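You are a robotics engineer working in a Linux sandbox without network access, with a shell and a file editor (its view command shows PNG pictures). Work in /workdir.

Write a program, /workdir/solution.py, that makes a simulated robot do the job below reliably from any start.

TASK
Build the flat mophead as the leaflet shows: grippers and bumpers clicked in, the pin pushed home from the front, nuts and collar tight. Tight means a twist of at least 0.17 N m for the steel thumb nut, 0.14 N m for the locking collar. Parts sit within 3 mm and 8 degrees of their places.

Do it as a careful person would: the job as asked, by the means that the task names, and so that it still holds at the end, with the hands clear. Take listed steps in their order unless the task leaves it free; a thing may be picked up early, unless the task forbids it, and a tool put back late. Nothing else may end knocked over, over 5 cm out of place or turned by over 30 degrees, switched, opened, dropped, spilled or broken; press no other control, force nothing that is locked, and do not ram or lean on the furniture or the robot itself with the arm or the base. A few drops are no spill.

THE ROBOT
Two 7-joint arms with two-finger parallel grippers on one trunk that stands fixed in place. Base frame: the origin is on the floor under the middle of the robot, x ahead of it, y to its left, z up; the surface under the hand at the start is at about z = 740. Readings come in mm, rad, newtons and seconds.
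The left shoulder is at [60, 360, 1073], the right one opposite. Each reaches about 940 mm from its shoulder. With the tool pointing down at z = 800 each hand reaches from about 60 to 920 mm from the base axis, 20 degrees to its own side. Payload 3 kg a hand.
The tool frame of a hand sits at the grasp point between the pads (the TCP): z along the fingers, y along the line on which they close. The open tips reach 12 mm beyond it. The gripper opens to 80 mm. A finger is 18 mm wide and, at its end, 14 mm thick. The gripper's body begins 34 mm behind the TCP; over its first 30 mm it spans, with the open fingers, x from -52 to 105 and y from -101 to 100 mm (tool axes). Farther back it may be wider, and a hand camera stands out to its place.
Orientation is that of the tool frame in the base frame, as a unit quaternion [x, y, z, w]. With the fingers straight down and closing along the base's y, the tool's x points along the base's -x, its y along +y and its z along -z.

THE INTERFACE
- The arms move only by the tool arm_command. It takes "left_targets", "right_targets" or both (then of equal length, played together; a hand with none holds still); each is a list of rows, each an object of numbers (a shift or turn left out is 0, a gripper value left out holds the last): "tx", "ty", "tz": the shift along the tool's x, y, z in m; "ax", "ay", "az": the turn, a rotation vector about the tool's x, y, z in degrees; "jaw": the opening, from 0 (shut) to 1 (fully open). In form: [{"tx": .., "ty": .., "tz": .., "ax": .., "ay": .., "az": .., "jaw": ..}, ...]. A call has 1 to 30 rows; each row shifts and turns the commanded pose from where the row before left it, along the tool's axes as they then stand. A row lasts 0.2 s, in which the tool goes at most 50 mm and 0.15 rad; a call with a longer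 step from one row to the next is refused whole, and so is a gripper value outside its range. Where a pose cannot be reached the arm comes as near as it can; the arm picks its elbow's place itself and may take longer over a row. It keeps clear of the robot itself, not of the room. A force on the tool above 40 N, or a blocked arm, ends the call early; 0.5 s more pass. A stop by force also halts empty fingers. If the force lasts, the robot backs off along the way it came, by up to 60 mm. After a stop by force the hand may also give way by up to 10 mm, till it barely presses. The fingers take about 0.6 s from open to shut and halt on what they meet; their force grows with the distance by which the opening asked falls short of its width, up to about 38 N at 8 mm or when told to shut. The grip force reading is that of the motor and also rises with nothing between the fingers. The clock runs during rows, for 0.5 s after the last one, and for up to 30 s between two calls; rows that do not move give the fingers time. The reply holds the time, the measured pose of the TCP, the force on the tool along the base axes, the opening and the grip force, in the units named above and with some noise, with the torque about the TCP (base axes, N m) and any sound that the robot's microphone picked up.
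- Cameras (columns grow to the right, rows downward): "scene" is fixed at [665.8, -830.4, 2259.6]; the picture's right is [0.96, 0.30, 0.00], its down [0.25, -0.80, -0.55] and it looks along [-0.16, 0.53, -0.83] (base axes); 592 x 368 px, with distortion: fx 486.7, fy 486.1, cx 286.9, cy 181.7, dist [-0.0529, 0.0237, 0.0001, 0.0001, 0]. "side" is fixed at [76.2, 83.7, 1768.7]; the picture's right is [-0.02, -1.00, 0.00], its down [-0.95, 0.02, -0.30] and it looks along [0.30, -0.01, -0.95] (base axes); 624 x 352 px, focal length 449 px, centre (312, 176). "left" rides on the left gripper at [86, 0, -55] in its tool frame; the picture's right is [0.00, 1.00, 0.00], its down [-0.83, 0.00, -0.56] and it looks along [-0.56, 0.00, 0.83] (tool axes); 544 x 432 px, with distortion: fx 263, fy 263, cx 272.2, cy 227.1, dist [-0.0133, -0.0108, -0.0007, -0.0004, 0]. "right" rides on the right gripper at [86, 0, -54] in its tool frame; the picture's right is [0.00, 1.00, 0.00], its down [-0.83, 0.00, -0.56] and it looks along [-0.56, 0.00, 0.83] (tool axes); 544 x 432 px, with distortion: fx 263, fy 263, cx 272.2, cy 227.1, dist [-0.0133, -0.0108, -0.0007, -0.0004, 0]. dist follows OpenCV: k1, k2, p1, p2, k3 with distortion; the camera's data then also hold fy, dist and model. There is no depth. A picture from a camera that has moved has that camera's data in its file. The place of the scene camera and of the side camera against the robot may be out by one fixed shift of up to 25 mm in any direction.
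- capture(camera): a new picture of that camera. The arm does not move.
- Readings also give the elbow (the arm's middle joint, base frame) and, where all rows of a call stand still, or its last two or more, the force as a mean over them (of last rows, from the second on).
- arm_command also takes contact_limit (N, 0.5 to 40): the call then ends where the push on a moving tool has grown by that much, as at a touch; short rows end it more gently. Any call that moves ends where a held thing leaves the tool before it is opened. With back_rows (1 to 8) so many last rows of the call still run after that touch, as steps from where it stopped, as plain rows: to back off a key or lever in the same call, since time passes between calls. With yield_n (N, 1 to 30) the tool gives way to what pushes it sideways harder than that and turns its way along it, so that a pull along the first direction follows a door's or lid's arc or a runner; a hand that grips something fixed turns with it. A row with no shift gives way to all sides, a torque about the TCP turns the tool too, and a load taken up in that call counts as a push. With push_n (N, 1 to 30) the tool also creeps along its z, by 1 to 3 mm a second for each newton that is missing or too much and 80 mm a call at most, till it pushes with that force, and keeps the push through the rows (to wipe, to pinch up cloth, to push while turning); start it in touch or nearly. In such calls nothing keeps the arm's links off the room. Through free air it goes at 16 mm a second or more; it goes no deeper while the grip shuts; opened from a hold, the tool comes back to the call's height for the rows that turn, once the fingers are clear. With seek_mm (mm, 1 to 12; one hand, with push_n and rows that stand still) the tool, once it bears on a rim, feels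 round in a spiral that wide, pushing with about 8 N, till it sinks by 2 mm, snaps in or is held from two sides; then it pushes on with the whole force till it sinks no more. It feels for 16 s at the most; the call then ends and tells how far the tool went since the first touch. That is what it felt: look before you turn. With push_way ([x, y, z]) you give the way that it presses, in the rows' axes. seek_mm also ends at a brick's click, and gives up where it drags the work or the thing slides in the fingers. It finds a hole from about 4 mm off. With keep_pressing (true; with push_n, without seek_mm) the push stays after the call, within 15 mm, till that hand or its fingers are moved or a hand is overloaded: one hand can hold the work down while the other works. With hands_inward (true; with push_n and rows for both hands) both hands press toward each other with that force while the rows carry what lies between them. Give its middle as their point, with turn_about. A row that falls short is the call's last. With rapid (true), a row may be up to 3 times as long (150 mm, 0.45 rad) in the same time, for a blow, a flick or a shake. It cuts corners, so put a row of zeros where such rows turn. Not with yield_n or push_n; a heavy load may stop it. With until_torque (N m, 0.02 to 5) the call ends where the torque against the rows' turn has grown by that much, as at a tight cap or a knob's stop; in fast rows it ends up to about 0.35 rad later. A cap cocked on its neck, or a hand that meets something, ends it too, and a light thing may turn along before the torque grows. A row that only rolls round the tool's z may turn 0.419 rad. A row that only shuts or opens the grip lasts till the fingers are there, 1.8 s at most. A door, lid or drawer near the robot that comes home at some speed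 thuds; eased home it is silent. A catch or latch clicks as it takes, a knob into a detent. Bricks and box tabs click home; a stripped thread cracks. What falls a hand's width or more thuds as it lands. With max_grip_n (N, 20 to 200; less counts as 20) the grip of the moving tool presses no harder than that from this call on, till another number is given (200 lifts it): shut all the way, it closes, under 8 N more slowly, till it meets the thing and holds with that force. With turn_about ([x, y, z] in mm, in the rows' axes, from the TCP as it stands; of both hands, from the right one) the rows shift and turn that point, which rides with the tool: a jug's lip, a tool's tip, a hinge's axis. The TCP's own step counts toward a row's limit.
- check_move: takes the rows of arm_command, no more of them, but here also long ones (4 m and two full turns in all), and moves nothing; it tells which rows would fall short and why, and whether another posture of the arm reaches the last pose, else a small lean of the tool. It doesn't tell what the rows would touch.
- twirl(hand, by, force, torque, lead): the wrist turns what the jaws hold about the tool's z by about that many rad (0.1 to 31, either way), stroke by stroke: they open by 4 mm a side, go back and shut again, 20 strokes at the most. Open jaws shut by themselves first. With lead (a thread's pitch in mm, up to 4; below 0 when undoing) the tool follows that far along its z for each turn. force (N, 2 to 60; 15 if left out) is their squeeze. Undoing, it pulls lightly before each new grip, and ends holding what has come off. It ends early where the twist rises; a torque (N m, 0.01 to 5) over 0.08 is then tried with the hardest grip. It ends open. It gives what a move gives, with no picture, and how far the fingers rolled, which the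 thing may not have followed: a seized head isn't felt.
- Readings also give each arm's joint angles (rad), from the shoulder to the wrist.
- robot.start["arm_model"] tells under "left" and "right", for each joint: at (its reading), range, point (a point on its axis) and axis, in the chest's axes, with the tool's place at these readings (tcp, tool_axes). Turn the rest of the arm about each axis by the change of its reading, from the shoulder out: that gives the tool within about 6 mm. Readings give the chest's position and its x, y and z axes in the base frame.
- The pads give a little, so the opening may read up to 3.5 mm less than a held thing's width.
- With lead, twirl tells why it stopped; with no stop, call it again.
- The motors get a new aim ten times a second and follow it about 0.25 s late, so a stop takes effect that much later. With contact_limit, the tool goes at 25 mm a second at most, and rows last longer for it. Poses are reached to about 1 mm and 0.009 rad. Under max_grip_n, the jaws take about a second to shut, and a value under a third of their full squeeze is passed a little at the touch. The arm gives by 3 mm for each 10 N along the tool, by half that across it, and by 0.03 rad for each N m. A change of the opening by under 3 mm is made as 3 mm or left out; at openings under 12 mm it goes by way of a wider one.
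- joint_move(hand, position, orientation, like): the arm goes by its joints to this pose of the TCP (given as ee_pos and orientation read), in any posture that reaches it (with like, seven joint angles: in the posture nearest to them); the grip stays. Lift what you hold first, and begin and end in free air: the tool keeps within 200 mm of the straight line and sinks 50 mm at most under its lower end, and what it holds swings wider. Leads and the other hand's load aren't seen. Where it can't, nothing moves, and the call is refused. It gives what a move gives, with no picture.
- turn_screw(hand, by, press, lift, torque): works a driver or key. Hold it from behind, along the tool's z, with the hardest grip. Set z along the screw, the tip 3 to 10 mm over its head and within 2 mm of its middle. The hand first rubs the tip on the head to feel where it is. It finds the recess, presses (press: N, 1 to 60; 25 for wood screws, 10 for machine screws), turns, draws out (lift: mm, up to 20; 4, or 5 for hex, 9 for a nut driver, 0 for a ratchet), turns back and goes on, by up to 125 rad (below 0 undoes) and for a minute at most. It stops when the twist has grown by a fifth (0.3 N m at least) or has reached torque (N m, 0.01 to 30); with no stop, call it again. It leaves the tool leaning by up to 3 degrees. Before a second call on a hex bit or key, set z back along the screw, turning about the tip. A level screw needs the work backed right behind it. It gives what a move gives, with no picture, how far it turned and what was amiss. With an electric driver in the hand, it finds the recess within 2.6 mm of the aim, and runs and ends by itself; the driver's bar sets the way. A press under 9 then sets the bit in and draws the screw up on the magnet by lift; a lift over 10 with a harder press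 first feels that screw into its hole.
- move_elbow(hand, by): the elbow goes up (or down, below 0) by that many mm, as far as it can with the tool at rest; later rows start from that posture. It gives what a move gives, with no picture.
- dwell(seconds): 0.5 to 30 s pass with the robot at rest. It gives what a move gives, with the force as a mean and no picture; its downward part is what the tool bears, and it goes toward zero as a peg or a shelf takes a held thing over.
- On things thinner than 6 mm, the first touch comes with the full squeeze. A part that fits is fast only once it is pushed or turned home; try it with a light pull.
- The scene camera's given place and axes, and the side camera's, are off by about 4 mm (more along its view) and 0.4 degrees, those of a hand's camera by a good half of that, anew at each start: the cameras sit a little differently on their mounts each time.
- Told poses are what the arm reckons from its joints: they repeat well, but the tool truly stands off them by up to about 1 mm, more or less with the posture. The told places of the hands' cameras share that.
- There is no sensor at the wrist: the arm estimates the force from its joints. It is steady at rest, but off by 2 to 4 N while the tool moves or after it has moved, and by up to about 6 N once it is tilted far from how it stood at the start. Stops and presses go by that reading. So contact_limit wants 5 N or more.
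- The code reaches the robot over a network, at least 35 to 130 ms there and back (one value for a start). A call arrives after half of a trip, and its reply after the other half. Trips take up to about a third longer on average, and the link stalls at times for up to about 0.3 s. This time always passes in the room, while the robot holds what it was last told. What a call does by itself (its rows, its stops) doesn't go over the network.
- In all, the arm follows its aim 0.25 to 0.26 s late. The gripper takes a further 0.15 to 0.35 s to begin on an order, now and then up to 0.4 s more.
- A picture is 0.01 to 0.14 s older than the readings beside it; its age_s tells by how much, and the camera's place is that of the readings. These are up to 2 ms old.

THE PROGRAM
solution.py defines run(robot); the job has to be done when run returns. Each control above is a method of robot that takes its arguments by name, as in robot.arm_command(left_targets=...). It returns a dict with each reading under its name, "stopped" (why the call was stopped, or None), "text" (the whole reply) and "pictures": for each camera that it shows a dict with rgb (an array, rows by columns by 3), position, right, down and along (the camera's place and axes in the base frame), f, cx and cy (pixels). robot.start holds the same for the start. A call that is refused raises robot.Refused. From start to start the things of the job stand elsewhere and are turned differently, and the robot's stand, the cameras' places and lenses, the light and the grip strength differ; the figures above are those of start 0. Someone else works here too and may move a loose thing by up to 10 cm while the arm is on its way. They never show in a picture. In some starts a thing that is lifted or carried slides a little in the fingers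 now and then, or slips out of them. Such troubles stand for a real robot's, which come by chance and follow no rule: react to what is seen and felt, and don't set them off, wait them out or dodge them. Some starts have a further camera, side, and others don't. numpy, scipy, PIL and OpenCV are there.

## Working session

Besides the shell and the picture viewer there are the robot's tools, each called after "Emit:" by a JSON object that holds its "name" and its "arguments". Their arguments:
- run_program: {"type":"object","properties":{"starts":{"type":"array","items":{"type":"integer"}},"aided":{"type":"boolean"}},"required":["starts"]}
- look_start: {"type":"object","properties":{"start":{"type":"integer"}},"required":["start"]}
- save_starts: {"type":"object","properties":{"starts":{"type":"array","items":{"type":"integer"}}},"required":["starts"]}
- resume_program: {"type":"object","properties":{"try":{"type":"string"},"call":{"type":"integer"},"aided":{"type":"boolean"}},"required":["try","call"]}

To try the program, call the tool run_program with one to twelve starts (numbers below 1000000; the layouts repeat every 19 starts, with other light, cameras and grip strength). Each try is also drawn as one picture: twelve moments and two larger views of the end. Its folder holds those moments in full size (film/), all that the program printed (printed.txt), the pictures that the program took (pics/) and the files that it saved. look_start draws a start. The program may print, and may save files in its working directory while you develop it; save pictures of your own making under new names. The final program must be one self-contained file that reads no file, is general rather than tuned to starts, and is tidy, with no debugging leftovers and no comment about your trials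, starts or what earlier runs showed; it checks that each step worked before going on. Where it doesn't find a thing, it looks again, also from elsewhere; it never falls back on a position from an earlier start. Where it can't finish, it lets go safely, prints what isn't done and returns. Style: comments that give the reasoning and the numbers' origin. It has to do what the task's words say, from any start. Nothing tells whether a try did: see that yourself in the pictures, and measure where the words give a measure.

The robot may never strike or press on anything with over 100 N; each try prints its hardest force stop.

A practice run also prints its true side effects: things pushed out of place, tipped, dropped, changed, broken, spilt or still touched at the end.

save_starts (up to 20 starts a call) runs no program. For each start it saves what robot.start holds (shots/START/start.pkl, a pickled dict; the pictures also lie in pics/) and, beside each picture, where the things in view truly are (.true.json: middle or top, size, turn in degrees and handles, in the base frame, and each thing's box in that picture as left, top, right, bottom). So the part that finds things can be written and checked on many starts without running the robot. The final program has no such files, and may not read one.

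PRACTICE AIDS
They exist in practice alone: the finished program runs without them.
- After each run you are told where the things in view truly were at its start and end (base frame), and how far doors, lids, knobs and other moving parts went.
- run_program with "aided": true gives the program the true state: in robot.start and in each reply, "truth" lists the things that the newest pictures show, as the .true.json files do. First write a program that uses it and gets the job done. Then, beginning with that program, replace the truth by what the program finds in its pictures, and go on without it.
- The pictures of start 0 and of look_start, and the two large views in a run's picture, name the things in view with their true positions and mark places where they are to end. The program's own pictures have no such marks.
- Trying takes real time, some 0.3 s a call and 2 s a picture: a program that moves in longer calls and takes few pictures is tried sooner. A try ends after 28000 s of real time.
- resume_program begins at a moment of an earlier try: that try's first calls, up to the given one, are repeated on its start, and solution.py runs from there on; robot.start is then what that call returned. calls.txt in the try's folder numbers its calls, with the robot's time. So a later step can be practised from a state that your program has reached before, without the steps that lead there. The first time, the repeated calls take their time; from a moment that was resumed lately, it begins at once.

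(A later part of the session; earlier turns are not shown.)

```bash
cd /workdir && cat src/b_vis.py src/c_find.py
```

```text
# ---------------------------------------------------------------------------------------------
# Seeing: a shape's edges are laid over a picture and moved until they lie on its edges.
# ---------------------------------------------------------------------------------------------

TONES = ('table', 'grey', 'black', 'blue', 'green', 'yellow', 'red', 'other')
HIDDEN = -1


class View:
    """One picture with its camera. fix is the camera's true pose in the axes of the told one,
    and tint the table's colour in this camera."""

    def __init__(self, picture, fix=None, tint=None):
        self.rgb = np.asarray(picture['rgb'])
        axes = np.array([picture['right'], picture['down'], picture['along']]).T
        self.told = Pose(picture['position'], Rotation.from_matrix(axes).as_matrix())
        self.camera = self.told if fix is None else self.told @ fix
        self.focal = np.array([picture['f'], picture.get('fy', picture['f'])], float)
        self.centre = np.array([picture['cx'], picture['cy']], float)
        self.dist = np.array(picture.get('dist', np.zeros(5)), float)
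        self.size = np.array(self.rgb.shape[1::-1])
        self.tint = tint
        self.tool = None
        self.hand = []
        self._maps = {}

    def project(self, points):
        local = self.camera.inv(points)
        x, y = np.moveaxis(local[..., :2] / np.maximum(local[..., 2:], 1e-3), -1, 0)
        k1, k2, p1, p2, k3 = self.dist
        r2 = np.minimum(x * x + y * y, 2.5)     # the lens model folds back outside the picture
        gain = 1 + r2 * (k1 + r2 * (k2 + r2 * k3))
        bent = [x * gain + 2 * p1 * x * y + p2 * (r2 + 2 * x * x), y * gain + 2 * p2 * x * y + p1 * (r2 + 2 * y * y)]
        return np.stack(bent, -1) * self.focal + self.centre

    def rays(self, pixels):
        flat = (np.asarray(pixels, float).reshape(-1, 1, 2) - self.centre) / self.focal
        flat = cv2.undistortPoints(flat, np.eye(3), self.dist).reshape(-1, 2)
        return np.c_[flat, np.ones(len(flat))] @ self.camera.R.T

    def at_height(self, pixels, z):
        rays = self.rays(pixels)
        return self.camera.p + rays * ((z - self.camera.p[2]) / np.minimum(rays[:, 2:], -1e-3))

    def shows(self, points, others=(), margin=1.0):
        """Which points lie in the picture, hidden neither by the fingers nor by the other things."""
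        pixels = self.project(points)
        seen = ((pixels > 4) & (pixels < self.size - 5)).all(-1)
        for solids, pose, grow in self.hand + [(solids, pose, margin) for solids, pose in others]:
            if seen.any():
                eye = pose.inv(self.camera.p)
                seen[seen] = first_hit(solids, eye, pose.inv(points[seen]) - eye, grow)[0] > 1
        return seen

    def map(self, name):
        """Lab colours; or blueness, greenness and brightness as logarithms; or each pixel's index in
        TONES; or a measure that rises into things of one tone whatever the light."""
        if name not in self._maps:
            if name == 'lab':
                lab = cv2.cvtColor(self.rgb.astype(np.float32) / 255, cv2.COLOR_RGB2Lab)
                self._maps[name] = cv2.GaussianBlur(lab, (0, 0), 0.6)
            elif name == 'log':
                r, g, b = cv2.split(np.log(cv2.GaussianBlur(self.rgb.astype(np.float32), (0, 0), 1.0) + 4))
                self._maps[name] = np.stack([b - r, g - r, (r + g + b) / 3], -1)
            elif name == 'tones':
                # The beige top varies by 0.03 in blueness, and metal is bluer by 0.1 to 0.3.
                # Shadows darken the top by 0.5, and black plastic is darker by 1 or more.
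                blue, green, light = np.moveaxis(self.map('log') - self.tint, -1, 0)
                tests = {'blue': (blue > 0.6) & (green < 0.6 * blue), 'green': (green > 0.2) & (green > 0.6 * blue),
                         'yellow': (blue < -0.6) & (green > 0.35 * blue), 'red': green < -0.35, 'black': light < -0.9,
                         'grey': blue > 0.085, 'table': blue > -0.15}
                self._maps[name] = np.select(list(tests.values()), [TONES.index(t) for t in tests], TONES.index('other'))
            else:
                r, g, b = cv2.split(cv2.GaussianBlur(self.rgb.astype(np.float32), (0, 0), 0.7))
                total = r + g + b + 20
                self._maps.update(black=-0.35 * np.log(total), blue=(b - r) / total, yellow=(g - b) / total,
                                  green=1.3 * (g - r) / total, red=(r - g) / total)
        return self._maps[name]

    def sample(self, name, pixels):
        at = np.asarray(pixels, np.float32)
        return cv2.remap(self.map(name), at[..., 0], at[..., 1], cv2.INTER_LINEAR, borderMode=cv2.BORDER_REPLICATE)


class Edges:
    """Points on edges of a shape, with their normals in a view. side is +1 where the tone lies
    along the normal, -1 where it lies against it and 0 where the contrast may go either way."""

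    def __init__(self, view, points, normals, tones, side):
        self.view, self.points, self.normals, self.tones, self.side = view, points, normals, tones, side

    @classmethod
    def of(cls, view, shape, pose, others=(), spacing=3.5):
        """The edges that the view should show, about spacing pixels apart."""
        eye = pose.inv(view.camera.p)
        drawn = [solid for solid in shape if solid.drawn]
        outlines = [solid.outline(eye, spacing * norm(eye) / view.focal[0]) for solid in drawn]
        points, tangents = (np.vstack(column) for column in zip(*outlines))
        tones = np.concatenate([[solid.tone] * len(line[0]) for solid, line in zip(drawn, outlines)])
        pixels = view.project(pose(points))
        along = view.project(pose(points + tangents * 0.5)) - pixels
        length = np.linalg.norm(along, axis=1)
        keep = view.shows(pose(points), others) & (first_hit(shape, eye, points - eye, -0.06)[0] > 1)
        keep &= length > 0.1 * view.focal[0] / np.linalg.norm(points - eye, axis=1)     # not seen end-on
        points, tones, pixels = points[keep], tones[keep], pixels[keep]
        normals = (along[keep] / length[keep, None])[:, ::-1] * [1, -1]
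        side = np.zeros(len(points))
        names = np.array([solid.tone for solid in shape])
        for sign in SIDES if len(points) else ():
            depth, which = first_hit(shape, eye, view.rays(pixels + sign * 0.7 * normals) @ pose.R)
            side += sign * (np.isfinite(depth) & (names[which] == tones))
        # Of coloured solids only the silhouette is sure to show; bare metal shows its creases too.
        either = np.isin(tones, ('grey', 'hole'))
        side[either] = 0
        keep = either | (side != 0)
        return cls(view, points[keep], normals[keep], tones[keep], side[keep])

    def strength(self, pose, offsets):
        """How much the picture looks like this edge, at offsets (half a pixel apart) along each normal."""
        wider = np.r_[offsets[0] - np.arange(4, 0, -1) / 2, offsets, offsets[-1] + np.arange(1, 5) / 2]
        grid = self.view.project(pose(self.points))[:, None] + wider[None, :, None] * self.normals[:, None]
        lab = self.view.sample('lab', grid)
        strength = np.linalg.norm(lab[:, 5:-3] - lab[:, 3:-5], axis=2)
        for tone in set(self.tones[self.side != 0]):
            rows = (self.tones == tone) & (self.side != 0)
            tint = self.view.sample(tone, grid[rows])
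            strength[rows] *= np.clip((tint[:, 8:] - tint[:, :-8]) * self.side[rows, None] / 0.08, 0, 1)
        return strength

    def match(self, pose, reach):
        """Finds the picture's edge within reach pixels of each point; a strong, near one wins."""
        offsets = np.arange(-reach, reach + 0.1, 0.5)
        strength = self.strength(pose, offsets)
        peaks = np.zeros_like(strength)
        inner = strength[:, 1:-1]
        peaks[:, 1:-1] = np.where((inner >= strength[:, :-2]) & (inner > strength[:, 2:]), inner, 0)
        best = (np.sqrt(peaks) * np.exp(-0.75 * (offsets / reach) ** 2)).argmax(1).clip(1, len(offsets) - 2)
        rows = np.arange(len(best))
        a, b, c = (strength[rows, best + k] for k in (-1, 0, 1))
        offset = offsets[best] + np.clip(0.25 * (a - c) / np.minimum(a - 2 * b + c, -1e-6), -0.25, 0.25)
        self.found = self.view.project(pose(self.points)) + offset[:, None] * self.normals
        self.weight = np.clip((peaks[rows, best] - 0.8) / 2.5, 0, 1)    # grain makes steps of under 1

    def misses(self, pose):
        return ((self.view.project(pose(self.points)) - self.found) * self.normals).sum(1)


class Fit:
    """A pose found in pictures. share is the part of the expected edge points that were met within a
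    pixel, count their number, and spread the pose's standard errors in its own axes."""

    def __init__(self, pose, share=0.0, count=0, spread=None, edges=()):
        self.pose, self.share, self.count, self.edges = pose, share, count, edges
        self.spread = np.full(6, np.inf) if spread is None else spread


def fit_edges(edges_at, pose, slack, reaches=(6, 4, 2.5, 2)):
    """Robust least squares on the pose. slack is how far it may be off, in its own six freedoms."""
    slack = np.array(slack, float) + 1e-4
    start, nudge = pose, np.zeros(6)
    for reach in reaches:
        edges = [e for e in edges_at(pose) if len(e.points)]
        if sum(len(e.points) for e in edges) < 8:
            return Fit(pose)
        for e in edges:
            e.match(pose, reach)

        def misses(by):
            return np.concatenate([e.misses(start.nudged(by)) for e in edges])

        base = misses(nudge)
        slope = np.stack([(misses(nudge + 0.01 * axis) - base) / 0.01 for axis in np.eye(6)], 1)
        trust = np.concatenate([e.weight for e in edges])
        step = np.zeros(6)
        for _ in range(8):
            # Neighbouring points err alike, so each counts as if it were good to 0.8 pixel only.
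            weight = trust / (1 + ((base + slope @ step) / (reach / 4)) ** 2) ** 1.5 / 0.8 ** 2
            normal = slope.T @ (slope * weight[:, None]) + np.diag(slack ** -2)
            step = -np.linalg.solve(normal, slope.T @ (weight * base) + nudge / slack ** 2)
        nudge = nudge + step
        pose = start.nudged(nudge)
    met = np.minimum(2 * trust, 1) * (np.abs(base + slope @ step) < 1)
    return Fit(pose, float(met.mean()), int(met.sum()), np.sqrt(np.diag(np.linalg.inv(normal))), edges)


def fit_shape(views, shape, pose, slack, others=(), reaches=(6, 4, 2.5, 2)):
    return fit_edges(lambda at: [Edges.of(view, shape, at, others) for view in views], pose, slack, reaches)


def camera_fix(view, width):
    """The camera's true place on its mount, from the two black pads, whose place in the tool is known.

    The told turn of the camera is good to 0.25 degrees, which matters little so near by.
    """
    points, inward = [], []
    for s in SIDES:
        y, z = s * (width / 2 + np.linspace(2, 7.5, 8)), np.linspace(-3, 8, 14)
        points += [np.c_[0 * y + 8.5, y, 0 * y + 10.15], np.c_[0 * y - 8.5, y, 0 * y - 5.15],
                   np.c_[0 * z + 8.5, 0 * z + s * (width / 2 + 9.5), z]]
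        inward += [[0, 0, -1]] * 8 + [[0, 0, 1]] * 8 + [[0, -s, 0]] * 14
    points, inward = np.vstack(points), np.array(inward, float)
    tangents = np.cross(inward, [1, 0, 0])

    def edges_at(pose):
        pixels = view.project(pose(points))
        normals = (view.project(pose(points + tangents)) - pixels)[:, ::-1] * [1, -1]
        normals /= np.linalg.norm(normals, axis=1)[:, None]
        side = np.sign(((view.project(pose(points + inward)) - pixels) * normals).sum(1))
        return [Edges(view, points, normals, np.array(['black'] * len(points)), side)]

    slack = (6, 6, 6, 0, 0, 0.3)
    starts = [view.tool.moved(view.camera.R @ shift) for shift in itertools.product((-2.5, 2.5), (-2.5, 2.5), (-4, 4))]
    best = max((fit_edges(edges_at, start, slack, (10, 6, 3, 2)) for start in starts), key=lambda fit: fit.share)
    best = fit_edges(edges_at, best.pose, slack, (2, 2))
    return view.told.inv @ view.tool @ best.pose.inv @ view.camera, best.share


# ---------------------------------------------------------------------------------------------
# Finding: blobs of a part's tone tell where to try its shape, and its edges tell if it is there.
# ---------------------------------------------------------------------------------------------

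CELL = 2.5
XS, YS = np.arange(200, 1020, CELL), np.arange(-640, 680, CELL)     # all that the arms can reach


class Search:
    """The tones of some views, in which what is already accounted for is marked as hidden."""

    def __init__(self, views):
        self.views, self.known = views, []
        self.rays = [view.rays(mesh(*(np.arange(0, n, 2) for n in view.size))) for view in views]
        self.tones = [view.map('tones').astype(np.int8) for view in views]
        for k, view in enumerate(views):
            # Beyond 62 degrees from plumb, the least height throws a thing far out of place.
            flat = -self.rays[k][:, 2] < 0.47 * np.linalg.norm(self.rays[k], axis=1)
            self.tones[k][self._spread(k, flat) | self.silhouette(k, *view.hand[0][:2], 3)] = HIDDEN
            self.tones[k][[0, -1]] = self.tones[k][:, [0, -1]] = HIDDEN

    def _spread(self, k, marks):
        width, height = self.views[k].size
        return marks.reshape((width + 1) // 2, -1).T.repeat(2, 0).repeat(2, 1)[:height, :width]

    def silhouette(self, k, shape, pose, grow):
        camera, rays = self.views[k].camera.p, self.rays[k]
        eye = pose.inv(camera)
        points = np.vstack([solid.outline(eye, 20)[0] for solid in shape])
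        middle, radius = pose(points.mean(0)) - camera, np.linalg.norm(points - points.mean(0), axis=1).max() + grow + 10
        near = np.linalg.norm(np.cross(rays, middle), axis=1) < radius * np.linalg.norm(rays, axis=1)
        near[near] = np.isfinite(first_hit(shape, eye, rays[near] @ pose.R, grow)[0])
        return self._spread(k, near)

    def explain(self, shape, pose, grow=3.0, only=TONES):
        self.known.append((shape, pose))
        for k, tones in enumerate(self.tones):
            tones[self.silhouette(k, shape, pose, grow) & np.isin(tones, [TONES.index(t) for t in only])] = HIDDEN

    def at(self, k, pixels):
        column, row = np.moveaxis(np.clip(pixels + 0.5, 0, self.views[k].size - 1).astype(int), -1, 0)
        return self.tones[k][row, column]

    def plan(self, tones, height):
        """For each cell of a level grid: the share of the views that show one of the tones there."""
        points = mesh(XS, YS, [TABLE + height])
        seen = np.array([self.at(k, view.project(points)) for k, view in enumerate(self.views)])
        hits = np.isin(seen, [TONES.index(t) for t in tones]).sum(0)
        return (hits / np.maximum((seen != HIDDEN).sum(0), 1)).reshape(len(XS), -1).astype(np.float32)

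    def table_edges(self):
        """The x of the table's front edge, the y of its right and left edge, and how much darker
        it is beyond these two. The edges are the strongest long steps of brightness."""
        points, light = mesh(XS, YS, [TABLE]), []
        for k, view in enumerate(self.views):
            pixels = view.project(points).reshape(len(XS), -1, 2)
            light.append(np.ma.array(view.sample('log', pixels)[..., 2], mask=self.at(k, pixels) == HIDDEN))
        light = np.ma.stack(light)
        middle = light[:, (XS > 480) & (XS < 780)]
        ahead = np.ma.median(abs(light[:, 4:] - light[:, :-4]), 0)[:, np.abs(YS) < 350].filled(0)
        aside = np.ma.median(abs(middle[..., 4:] - middle[..., :-4]), 0).filled(0)
        front = XS[2:-2][(np.percentile(ahead, 25, axis=1) * (XS[2:-2] < 600)).argmax()]
        edges = {s: YS[2:-2][(np.percentile(aside, 25, axis=0) * (s * YS[2:-2] > 250)).argmax()] for s in SIDES}

        def brightness(y):
            return np.ma.median(middle[..., np.abs(YS - y) < 15])

        return front, edges, {s: brightness(y - s * 30) - brightness(y + s * 45) for s, y in edges.items()}

    def blobs(self, tones, within, least):
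        """The cells of each patch of the tones that has least mm2 or more, the largest first."""
        mask = cv2.morphologyEx(((self.plan(tones, 10) > 0.45) & within).astype(np.uint8), cv2.MORPH_OPEN, np.ones((2, 2)))
        count, names = cv2.connectedComponents(mask)
        blobs = [np.argwhere(names == n) * CELL + (XS[0], YS[0]) for n in range(1, count)]
        return sorted((blob for blob in blobs if len(blob) * CELL ** 2 >= least), key=len, reverse=True)

    def slide(self, points, tones, reach, step):
        """The level shift that lays most of the points on their tones, and the share that it does."""
        shifts = mesh(*[np.arange(-reach, reach + 0.1, step)] * 2, [0])
        middle, hits, seen = points.mean(0), 0, 0
        for k, view in enumerate(self.views):
            pixels = view.project(points)
            if (self.at(k, pixels) != HIDDEN).any():
                under = self.at(k, pixels + (view.project(middle + shifts) - view.project(middle))[:, None])
                # A hidden point speaks neither for a place nor against it.
                hits, seen = hits + ((under == tones) + 0.3 * (under == HIDDEN)).sum(1), seen + len(points)
        score = hits / max(seen, 1) - 1e-4 * np.linalg.norm(shifts, axis=1)
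        return shifts[score.argmax()], score.max()

    def likeness(self, shape, pose):
        """How the shape's silhouette and the patch of its tones overlap, from 0 to 1."""
        own = [TONES.index(solid.tone) for solid in shape if solid.tone in TONES]
        both = either = 0
        for k, tones in enumerate(self.tones):
            inside = self.silhouette(k, shape, pose, 0) & (tones != HIDDEN)
            if inside.any():
                toned = np.isin(tones, own) & self.silhouette(k, shape, pose, 6)
                both, either = both + (inside & toned).sum(), either + (inside | toned).sum()
        return both / max(either, 100)

    def near(self, spot, count=4):
        """The views that show a spot from the least distance."""
        views = [view for view in self.views if view.shows(np.array([spot]))[0]]
        return sorted(views, key=lambda view: norm(view.camera.p - spot))[:count]

    def identify(self, kind, blob, rests):
        """The best fit of a part in one of its resting poses on a blob, with its likeness."""
        shape, spot = SHAPES[kind], (*blob.mean(0), TABLE)
        reach = np.clip(np.ptp(blob, axis=0).max() / 2, 9, 36) // 3 * 3
        trials = []
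        for rest, yaws in rests:
            points, tones = skin(shape, rest, 5)
            points, tones = points[tones != 'hole'], np.array([TONES.index(t) for t in tones[tones != 'hole']])
            thin = max(1, len(points) // 120)
            for yaw in yaws:
                place = level(*spot, yaw)
                shift, score = self.slide(place(points[::thin]), tones[::thin], reach, 3)
                trials.append((score, place.moved(shift), rest, points, tones))
        # Tones alone can't tell a shaft from the grey plate under it, so the edges rank the trials.
        views, best = self.near(np.add(spot, (0, 0, 10))) or self.views, max(trial[0] for trial in trials)
        trials = [trial for trial in trials if trial[0] > (0.5 if kind == 'pin' else 0.8) * best]
        trials.sort(key=lambda trial: -trial[0] / 2 - fit_shape(views[:2], shape, trial[1] @ trial[2], (3, 3, 1, 0, 0, 3), (), (3,)).share)
        fits = []
        for _, place, rest, points, tones in trials[:TRIALS[kind]]:
            pose = place.moved(self.slide(place(points), tones, 4.5, 1.5)[0]) @ rest
            fits.append(fit_shape(views, shape, pose, slack_at_rest(kind, pose, 3, 10), self.known, (5, 3, 2, 2)))
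        if not fits:
            return Fit(level(*spot)), 0.0
        best = max(fits, key=lambda fit: fit.share + 0.25 * bore_shows(views, kind, fit.pose))
        return best, self.likeness(shape, best.pose)

    def bar(self, taken, length, behind, yaws, closed):
        """The place of a long patch in the plan: length by behind, bare in front and at the ends,
        and bare at the back if it is closed. Its origin is in the middle of its front edge."""
        offsets = np.arange(-100, 101) * CELL
        trials = []
        for yaw in yaws:
            u, v, _ = level(0, 0, 0, yaw).inv(mesh(offsets, offsets, [0])).T.reshape(3, len(offsets), -1)
            along, deep = np.abs(u) < length / 2, (v > 0) & (v < behind)
            ends = (np.abs(u) < length / 2 + 20) & ~along & deep
            sides = along & ~deep & (v > -12) & (v < behind + 12 * closed)
            kernel = (along & deep) / (along & deep).sum() - 0.7 * sides / sides.sum() - 0.3 * ends / ends.sum()
            _, score, _, (j, i) = cv2.minMaxLoc(cv2.filter2D(taken, -1, kernel, borderType=cv2.BORDER_CONSTANT))
            trials.append((score, level(XS[i], YS[j], TABLE, yaw)))
        return max(trials, key=lambda trial: trial[0])


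def rests_of(kind):
    """The ways in which a part lies, each with the turns about the vertical that tell it apart."""
    def every(step, period=360):
        return np.arange(0, period, step)

    if kind == 'pin':
        # On the table its tip dips by 6 degrees; on the pin rest, or half on it, it lies higher.
        return [(Pose((8, 0, z), rot('y', dip)), every(15)) for z, dip in ((7.2, 6), (11, 0), (8, -6), (11, 14))]
    rests = [(Pose(), {'gripper': [0], 'nut': [0], 'collar': [0], 'clamp': every(10)}.get(kind, every(10, 180)))]
    if kind == 'socket':
        rests += [(Pose((-48, 0, z), rot('y', lean) @ rot('z', roll)), every(15))
                  for z, lean in ((15.7, 90), (9, 76)) for roll in every(45, 180)]
    return rests


TRIALS = {'gripper': 1, 'nut': 1, 'collar': 1, 'bumper': 2, 'fork': 3, 'clamp': 6, 'socket': 6, 'pin': 6}


def upright(pose):
    return pose.R[2, 2] > np.cos(np.radians(20))


def slack_at_rest(kind, pose, shift, turn):
    """How far a fit may move a part that lies on the table, in the part's own freedoms."""
    if kind == 'pin':
        return shift, shift, 1.5, 0, 4, turn
    if not upright(pose):
        return shift, shift, shift, turn, turn, 2 * turn
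    return shift, shift, 1, 0, 0, turn * (kind not in ROUND)


def bore_shows(views, kind, pose):
    """Nuts and clamps are told from other grey things by a dark bore: 1 if it shows, 0 if not."""
    if kind not in ('nut', 'clamp'):
        return 1.0
    bore = SHAPES[kind][-1]
    angles = spaced(0, 2 * np.pi, 0.6)
    ring = np.c_[np.cos(angles), np.sin(angles), 0 * angles]
    darker = []
    for view in views:
        inner, outer = (view.sample('log', view.project(pose((*bore.at, bore.span[1]) + radius * ring))[None])[0, :, 2]
                        for radius in (1.0, bore.radius + 3.5))
        darker.append(np.median(outer) - inner.mean())
    return float(np.clip(np.median(darker) / 0.4, 0, 1))
```

```bash
cd /workdir && cat src/e_bench.py src/f_plan.py
```

```text
# ---------------------------------------------------------------------------------------------
# What is known of the bench
# ---------------------------------------------------------------------------------------------

class Thing:
    """Something on the table. The hands keep pad mm off its cloud of surface points."""

    def __init__(self, kind, pose, shape=None, pad=4.0):
        self.kind, self.shape, self.pad = kind, shape or SHAPES[kind], pad
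        self.move(pose)

    def move(self, pose):
        self.pose = pose
        self.cloud, self.tones = skin(self.shape, pose, 10 if self.kind == 'leaflet' else 5)

    @property
    def tipped(self):
        return self.kind != 'pin' and not upright(self.pose)


def clutter(blob):
    """A patch that is no part. The tallest such thing, the socket's stand, is 22 mm high."""
    middle, size, yaw = cv2.minAreaRect(blob.astype(np.float32))
    return Thing('clutter', level(*middle, TABLE, yaw), [Box(*[(-s / 2, s / 2) for s in size], (0, 22))])


# The tones in the order of search, the parts that have them, and the least patch (mm2) that can be one.
TONED = (('black', ['socket'], 150), ('green', ['fork'], 400), ('yellow', ['bumper'], 400), ('blue', ['gripper'], 200),
         ('red', ['collar', 'pin'], 80), ('grey', ['clamp', 'nut'], 100))
# The share of edges, the likeness and the bore that a part must show. Colour alone tells the coloured
# ones; the grey ones have to be told from the socket's stand and the pin's rest.
PROOF = {'clamp': (0.65, 0.6, 0.5), 'nut': (0.6, 0.2, 0.6), 'pin': (0.52, 0.25, 0), 'other': (0.5, 0.55, 0)}


class Bench:
    def __init__(self):
        self.frame = None
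        self.built = []         # (kind, seat) of each part that is on the frame
        self.loose = []
        self.fixed = []         # the leaflet, and clutter
        self.top = None         # the table's front edge, and its right and left edge
        self.walls = {}

    @property
    def things(self):
        return [self.frame] * bool(self.frame) + self.loose + self.fixed

    def assembly(self, without=None):
        """The frame with its parts. Only what is clicked in sits exactly enough to place the frame by."""
        return SHAPES['frame'] + [Placed(solid, seat, kind in ('gripper', 'bumper'))
                                  for kind, seat in self.built if seat is not without for solid in SHAPES[kind]]

    def open_seats(self, kind):
        return [seat for seat in PARTS[kind].seats if (kind, seat) not in self.built]

    def set_built(self, built):
        self.built = built
        self.frame = Thing('frame', self.frame.pose, self.assembly(), 0)

    def survey(self, views, leniency=0.0):
        """Finds everything anew, from views that cover the table."""
        search = Search(views)
        if self.top is None:
            front, edges, darker = search.table_edges()
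            self.top = front, edges[-1], edges[1]
            # Beyond a free edge the floor shows, darker by 0.8 or more; else a wall stands 30 mm off it.
            self.walls = {side: side * edges[side] + 25 for side in SIDES if darker[side] < 0.55}
        front, right, left = self.top
        within = (XS > front + 5)[:, None] & (YS > right + 5) & (YS < left - 8)

        edge = search.bar(search.plan(TONES[1:], 8) * within, 380, 90, np.arange(-180, 0, 2), True)[1]
        rough = edge @ level(0, 45, 0)
        fit = fit_shape(search.near(rough.p) or views, self.assembly(), rough, (4, 4, 0, 0, 0, 1.5), (), (8, 5, 3, 2, 2))
        if fit.share < 0.5:
            raise Trouble('the frame is not in sight')
        self.frame = Thing('frame', level(*fit.pose.p[:2], TABLE, fit.pose.yaw), self.assembly(), 0)
        search.explain(self.frame.shape, self.frame.pose)

        foot = search.bar(search.plan(TONES[1:], 0) * within, 420, 16, np.arange(-120, -60, 1.5), False)[1]
        self.loose, self.fixed = [], [Thing('leaflet', foot, pad=8)]
        search.explain(SHAPES['leaflet'], foot, 5)
        within &= (XS < foot.p[0] + 150)[:, None]

        for tone, kinds, least in TONED:
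            # A second round takes apart what lay in one patch.
            for _ in range(2):
                self.find_parts(search, search.blobs([tone], within, least), kinds, leniency)
        # What is left over is clutter, but for the shade inside the collar.
        collars = [thing.pose.p[:2] for thing in self.loose if thing.kind == 'collar']
        self.fixed += [clutter(blob) for blob in search.blobs(TONES[1:-1], within, 100)
                       if all(norm(blob.mean(0) - middle) > 15 for middle in collars)]

    def missing(self, kind):
        return len(self.open_seats(kind)) - sum(thing.kind == kind for thing in self.loose)

    def find_parts(self, search, blobs, kinds, leniency):
        found = []
        for k, blob in enumerate(blobs):
            for kind in filter(self.missing, kinds):
                fit, likeness = search.identify(kind, blob, rests_of(kind))
                shown = np.array([fit.share, likeness, bore_shows(search.near(fit.pose.p) or search.views, kind, fit.pose)])
                if (shown >= np.array(PROOF.get(kind, PROOF['other'])) - leniency).all():
                    found.append((shown.sum(), k, kind, fit.pose))
        taken = set()
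        for _, k, kind, pose in sorted(found, key=lambda entry: -entry[0]):
            if k not in taken and self.missing(kind):
                taken.add(k)
                self.loose.append(Thing(kind, pose.at_height(TABLE) if kind != 'pin' and upright(pose) else pose))
                search.explain(SHAPES[kind], pose)

    def hiding(self, but=None):
        """What may stand in a line of sight."""
        return [(thing.shape, thing.pose) for thing in [self.frame] + self.loose if thing is not but]

    def check_unmoved(self, view):
        """Someone else works here: each coloured part in plain view must be where it was."""
        for thing in self.loose:
            points = thing.cloud[thing.tones != 'hole']
            seen = view.shows(points, self.hiding(thing))
            if thing.kind in ('nut', 'clamp', 'pin') or seen.mean() < 0.7 or norm((points[0] - view.camera.p)[:2]) > 260:
                continue
            column, row = view.project(points[seen]).round().astype(int).T
            if (view.map('tones')[row, column] == TONES.index(thing.shape[0].tone)).mean() < 0.3:
                raise Trouble(f'a {PARTS[thing.kind].name} is no longer where it was')

    def rooms(self, tool, boxes, skip=(), enough=30.0):
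        """How far boxes in a tool's axes stay from each wall and each thing, up to enough."""
        corners = tool(np.vstack([box.corners for box in boxes]))
        rooms = [wall - (side * corners[:, 1]).max() for side, wall in self.walls.items()]
        lo, hi, back = corners.min(0) - enough, corners.max(0) + enough, tool.inv
        for thing in self.things:
            points = back(thing.cloud[((thing.cloud > lo) & (thing.cloud < hi)).all(1)])
            near = len(points) and thing not in skip
            rooms.append(min(box.distance(points).min() for box in boxes) - thing.pad if near else enough)
        return np.array(rooms + [enough])

    def arm_room(self, arm, joints):
        """How far wrist and forearm stay from the walls and from what is tall. They are taken as
        balls; the forearm's flat side stands out by 130 mm along the wrist's axis."""
        tool, pivots, axes = arm.forward(joints)
        wrist, elbow = pivots[5], pivots[3]
        balls = np.array([tool((0, 0, -135)), tool((0, 0, -200)), wrist, (wrist + elbow) / 2, elbow,
                          wrist + 70 * axes[5], wrist - 70 * axes[5]])
        radii = np.array([60, 60, 65, 75, 80, 60, 60])
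        rooms = [wall - (side * balls[:, 1] + radii).max() for side, wall in self.walls.items()]
        tall = np.vstack([np.zeros(3)] + [thing.cloud[thing.cloud[:, 2] > TABLE + 60] for thing in self.things])
        return min(rooms + [(np.linalg.norm(tall[:, None] - balls, axis=2) - radii).min()])

    def free_spots(self, near, room, skip=()):
        """Places on the table with so much room round them, the nearest first."""
        front, right, left = self.top
        behind = self.fixed[0].pose.p[0] if self.fixed else 700
        spots = mesh(np.arange(front + 60, behind - 40, 25), np.arange(right + 60, left - 60, 25))
        taken = np.vstack([thing.cloud[::2, :2] for thing in self.things if thing not in skip])
        spots = [spot for spot in spots if np.linalg.norm(taken - spot, axis=1).min() > room]
        return sorted(spots, key=lambda spot: norm(spot - near[:2]))


# ---------------------------------------------------------------------------------------------
# Planning: which hand takes a part, how, and by which way it gets there
# ---------------------------------------------------------------------------------------------

# start: the part's pose, as the grip counts it. grip: the tool in the part's axes. width: the part's,
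# between the jaws. seat: on the frame, or None if the part is only laid elsewhere. place: where it goes.
Plan = namedtuple('Plan', 'cost thing arm start grip width seat place')
PIN_TILT = -40      # with the camera up, hand and camera clear the socket while the pin goes in
PIN_REST = Pose((0, 0, 7.0), rot('y', 6))
PIN_HOLD = PIN_REST.inv @ downward((-16.5, 0, 16), 180, PIN_TILT)    # the tips stay behind the head's underside


def parked(arm):
    return downward((440, 370 * arm.side, 1035), 0, -20)


def grip_of(thing, hold, tilt):
    """The tool's pose in a part's axes. A tilted hand turns about the middle of its hold, 6 mm past
    the TCP, and rises by as much as the corner of its tips would sink."""
    (yaw, x, y, _), angle = hold, np.radians(abs(tilt))
    height = PARTS[thing.kind].height - 6 + 9 * np.sin(angle) - 6.4 * (1 - np.cos(angle))
    grip = downward((x, y, height), yaw, tilt) @ Pose((0, 0, -6))
    # The pin is taken by the middle of its head, however it dips.
    return thing.pose.inv @ level(*thing.pose((-8, 0, 0)), thing.pose.yaw) @ grip if thing.kind == 'pin' else grip


def at_rest(kind, spot, yaw):
    return level(*spot, TABLE, yaw) @ (PIN_REST if kind == 'pin' else Pose())


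def copies(kind, pose):
    """The poses in which a part looks just the same."""
    step = 15 if kind in ROUND else 360 if kind in ('clamp', 'pin') else 180
    return [pose @ level(0, 0, 0, yaw) for yaw in range(0, 360, step)]


def cheapest(options):
    best = min(options, key=lambda option: option[0], default=(np.inf,))
    return best if np.isfinite(best[0]) else None


class Planner:
    def __init__(self, bench, arms):
        self.bench, self.arms = bench, arms

    def cost(self, arm, tool, width, skip=(), lifts=(0, 50, 115), flipped=False):
        """How awkward it is to come down to this pose of the tool: inf if it can't be done."""
        boxes = hand(width)
        if arm.side * tool.p[1] < -210 or min(tool(box.corners)[:, 2].min() for box in boxes[6:]) < TABLE + 8:
            return np.inf
        rooms = np.minimum.reduce([self.bench.rooms(tool.raised(lift), boxes, skip) for lift in (0, 25, 50)])
        if rooms.min() < -2:
            return np.inf
        joints, leeway = None, np.inf
        for lift in lifts:
            joints = arm.solve(tool.raised(lift), joints, flipped)
            if joints is None or self.bench.arm_room(arm, joints) < 5:
                return np.inf
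            leeway = min(leeway, arm.leeway(joints))
        # Tight places count most, then joints near their ends, a twisted wrist and a reach across.
        return ((np.maximum(12 - rooms, 0) ** 2).sum() / 8 + 40 * max(0.3 - leeway, 0)
                + abs(joints[6] - arm.limits[6].mean()) / 2 + max(-arm.side * tool.p[1], 0) / 50)

    def pickings(self, thing, arms, holds, tilts):
        """The ways to take a part, the plainest first: each with its price, the hand, the grip and the width."""
        ways = [(abs(tilt) + 0.5 * norm(hold[1:3]) + 4 * (hold[3] != holds[0][3]), arm, grip_of(thing, hold, tilt), hold[3])
                for tilt in tilts for hold in holds for arm in arms]
        return sorted(ways, key=lambda way: way[0])

    def transfer(self, thing, goals, holds, tilts=(0, -12, 12, -22, 22), arms=None):
        """The best way for one hand to take a part to one of the goals, each a seat (or None) and a pose."""
        # The pin's rest is made for the fingers to pass beside the pin.
        skip = [thing] + [other for other in self.bench.fixed[1:]
                          if thing.kind == 'pin' and norm((other.pose.p - thing.pose.p)[:2]) < 45]
        best = None
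        for price, arm, grip, width in self.pickings(thing, arms or self.arms, holds, tilts):
            if best and best.cost < price + 3:
                break
            pick = cheapest((self.cost(arm, pose @ grip, width + 12, skip), pose) for pose in copies(thing.kind, thing.pose))
            put = pick and cheapest((self.cost(arm, pose @ grip, width + 10, [thing], (0, 60, 90)), seat, pose)
                                    for seat, goal in goals for pose in copies(thing.kind, goal))
            if put and not (best and best.cost < price + pick[0] + put[0]):
                best = Plan(price + pick[0] + put[0], thing, arm, pick[1], grip, width, *put[1:])
        return best

    def mounting(self, thing):
        if thing.kind == 'pin':
            return self.pinning(thing)
        # A part is pushed home, so it is held near its middle.
        return self.transfer(thing, [(seat, self.bench.frame.pose @ seat) for seat in self.bench.open_seats(thing.kind)],
                             [hold for hold in PARTS[thing.kind].holds if norm(hold[1:3]) < 20])

    def pinning(self, thing):
        """The pin lies too low to be taken at the slant at which it goes in, unless there is room
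        round it. So it is first laid at a free spot; this plans for that, by a hand that can go on."""
        plans = []
        for arm in self.arms:
            home, ahead = (self.bench.frame.pose @ PARTS['pin'].seats[0] @ Pose((-gap, 0, 0)) @ PIN_HOLD for gap in (0, 60))
            cost = self.cost(arm, ahead, 14, [thing], (0, 50), True)
            if np.isfinite(cost) and arm.solve(home, flipped=True) is not None:
                places = (at_rest('pin', spot, yaw) for spot in self.bench.free_spots(thing.pose.p, 48, [thing])[:90:2]
                          for yaw in (180, 135, 225))
                roomy = (place for place in places if self.cost(arm, place @ PIN_HOLD, 24, [thing]) < 6)
                plan = self.transfer(thing, [(None, place) for place in itertools.islice(roomy, 5)],
                                     PARTS['pin'].holds[:1], (0, -12, 12, -22, -35), [arm])
                plans += [plan._replace(cost=plan.cost + cost, seat=PARTS['pin'].seats[0])] if plan else []
        return cheapest(plans)

    def handy_places(self, thing, near, away=None):
        """Free places where a part is easy to take again, the nearest first, and far from the point away."""
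        kind = thing.kind
        yaws = (180,) if kind == 'pin' else (0,) if kind in ROUND else (0, 90, 180, 270)
        spots = [spot for spot in self.bench.free_spots(near, 62, [thing]) if away is None or norm(spot - away[:2]) > 160]
        for spot, yaw in itertools.product(spots[:150:3], yaws):
            place = at_rest(kind, spot, yaw)
            grip = grip_of(Thing(kind, place), PARTS[kind].holds[0], 0)
            if any(self.cost(arm, pose @ grip, 45, [thing]) < 4 for pose in copies(kind, place)[::3] for arm in self.arms):
                yield place

    def relay(self, thing, away=None):
        goals = [(None, place) for place in itertools.islice(self.handy_places(thing, thing.pose.p, away), 8)]
        return self.transfer(thing, goals, PARTS[thing.kind].holds, (0, -12, 12, -22, 22, -35))

    def righting(self, thing):
        """A way to stand up a part that lies on its side. The hand comes at a slant, from the part's
        top end, and ends at the opposite slant."""
        axis = thing.pose.R[:, 2]
        middle, heading = thing.pose((0, 0, 58)), np.degrees(np.arctan2(axis[1], axis[0]))
        width, plans = PARTS[thing.kind].holds[0][3], []
        places = list(itertools.islice(self.handy_places(thing, thing.pose.p, self.bench.frame.pose.p), 5))
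        for arm, tilt in itertools.product(self.arms, (-25, -35, -42, -48)):
            grasp = downward(middle, heading, tilt) @ Pose((0, 0, -2))
            grip, cost = thing.pose.inv @ grasp, self.cost(arm, grasp, width + 12, [thing]) - tilt / 4
            turned = (place @ level(0, 0, 0, yaw) for place in places for yaw in range(0, 360, 30))
            put = np.isfinite(cost) and cheapest((self.cost(arm, place @ grip, width + 10, [thing]), place) for place in turned)
            plans += [Plan(cost + put[0], thing, arm, thing.pose, grip, width, None, put[1])] if put else []
        return cheapest(plans)

    def next_move(self, kind, moved):
        """The handiest part of a kind and its seat, or else a move that brings that nearer.
        What was moved before is not moved again."""
        things = [thing for thing in self.bench.loose if thing.kind == kind and not thing.tipped]
        if not things:
            # Another part that lies on its side may hide the one that is wanted.
            tipped = sorted((thing for thing in self.bench.loose if thing.tipped), key=lambda thing: thing.kind != kind)
            return next(filter(None, map(self.righting, tipped)), None)
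        plan = cheapest(filter(None, map(self.mounting, things)))
        if plan and plan.cost < 45:
            return plan
        thing = plan.thing if plan else things[0]
        relay = None if thing in moved else self.relay(thing)
        if plan or relay:
            return relay if not plan or relay and relay.cost + 25 < plan.cost else plan
        others = [other for other in self.bench.loose if other is not thing and other not in moved and not other.tipped]
        others = [other for other in others if norm(other.pose.p - thing.pose.p) < (130 if other.kind == 'socket' else 90)]
        return next(filter(None, (self.relay(other, thing.pose.p) for other in others)), None)

    def freeing_pin(self):
        """A move for the pin, if it lies where the built-up frame will bar the hand from it."""
        pins = [thing for thing in self.bench.loose if thing.kind == 'pin']
        later = copy.copy(self.bench)
        later.loose = pins
        later.set_built([(kind, seat) for kind in list(PARTS)[:-2] for seat in PARTS[kind].seats])
        return None if not pins or Planner(later, self.arms).pinning(pins[0]) else self.relay(pins[0])

    def putting_down(self, arm):
        """The nearest free place for what a hand holds."""
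        kind, spots = arm.load.kind, self.bench.free_spots(arm.pose.p, 50)
        for spot in spots[::3]:
            places = (at_rest(kind, spot, yaw) for yaw in range(0, 360, 30))
            best = cheapest((self.cost(arm, place @ arm.inhand.inv, arm.width + 10), place) for place in places)
            if best:
                return best[1]
        raise Trouble(f'there is no free place for the {PARTS[kind].name}')

    def screwing(self, kind, tcp):
        """The hand, the yaw at which its strokes begin, and their length."""
        yaws, options = np.arange(-180, 180, 20), []
        for arm in self.arms:
            # The part in the jaws is the frame's own, so the frame is left out.
            costs = np.array([self.cost(arm, downward(tcp, yaw), PARTS[kind].holds[0][3] + 12, [self.bench.frame], (0, 50)) for yaw in yaws])
            for first, steps in itertools.product(range(len(yaws)), (8, 6, 4, 2)):
                options.append((costs[first - np.arange(steps + 1)].max() + 3 * (8 - steps), arm, yaws[first], 20 * steps))
        return cheapest(options)

    def clear_way(self, arm, first, last):
        """If hand, load and wrist stay clear while the joints go evenly from one posture to the other."""
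        boxes = hand(arm.width)
        if arm.load:
            points = (arm.inhand @ arm.load.pose.inv)(arm.load.cloud)
            boxes.append(Box(*zip(points.min(0), points.max(0))))
        corners, rooms = np.vstack([box.corners for box in boxes]), []
        for share in np.linspace(0, 1, int(np.abs(last - first).max() / 0.04) + 3):
            joints = first + share * (last - first)
            tool = arm.forward(joints)[0]
            rooms.append(min(self.bench.rooms(tool, boxes).min(), self.bench.arm_room(arm, joints) + 10,
                             tool(corners)[:, 2].min() - TABLE - 10))
        # The ends may lie nearer to a wall or to the leaflet than the way between them should.
        return min(rooms) > max(8, min(20, rooms[0] - 3, rooms[-1] - 3))

    def route(self, arm, goal, flipped=False):
        """The lowest clear way: the pose to rise to, and the pose and posture to go to, over the goal.
        What slips from a low hand does not fall far."""
        for height in TABLE + np.array([0, 90, 130, 170, 230, 290]):
            start, end = (pose.at_height(max(pose.p[2], height)) for pose in (arm.pose, goal))
            first, last = arm.solve(start, arm.joints), arm.solve(end, flipped=flipped)
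            if first is None and start.p[2] - arm.pose.p[2] < 1:
                first = arm.joints
            if first is not None and last is not None and self.clear_way(arm, first, last):
                return start, end, last
        return None
```

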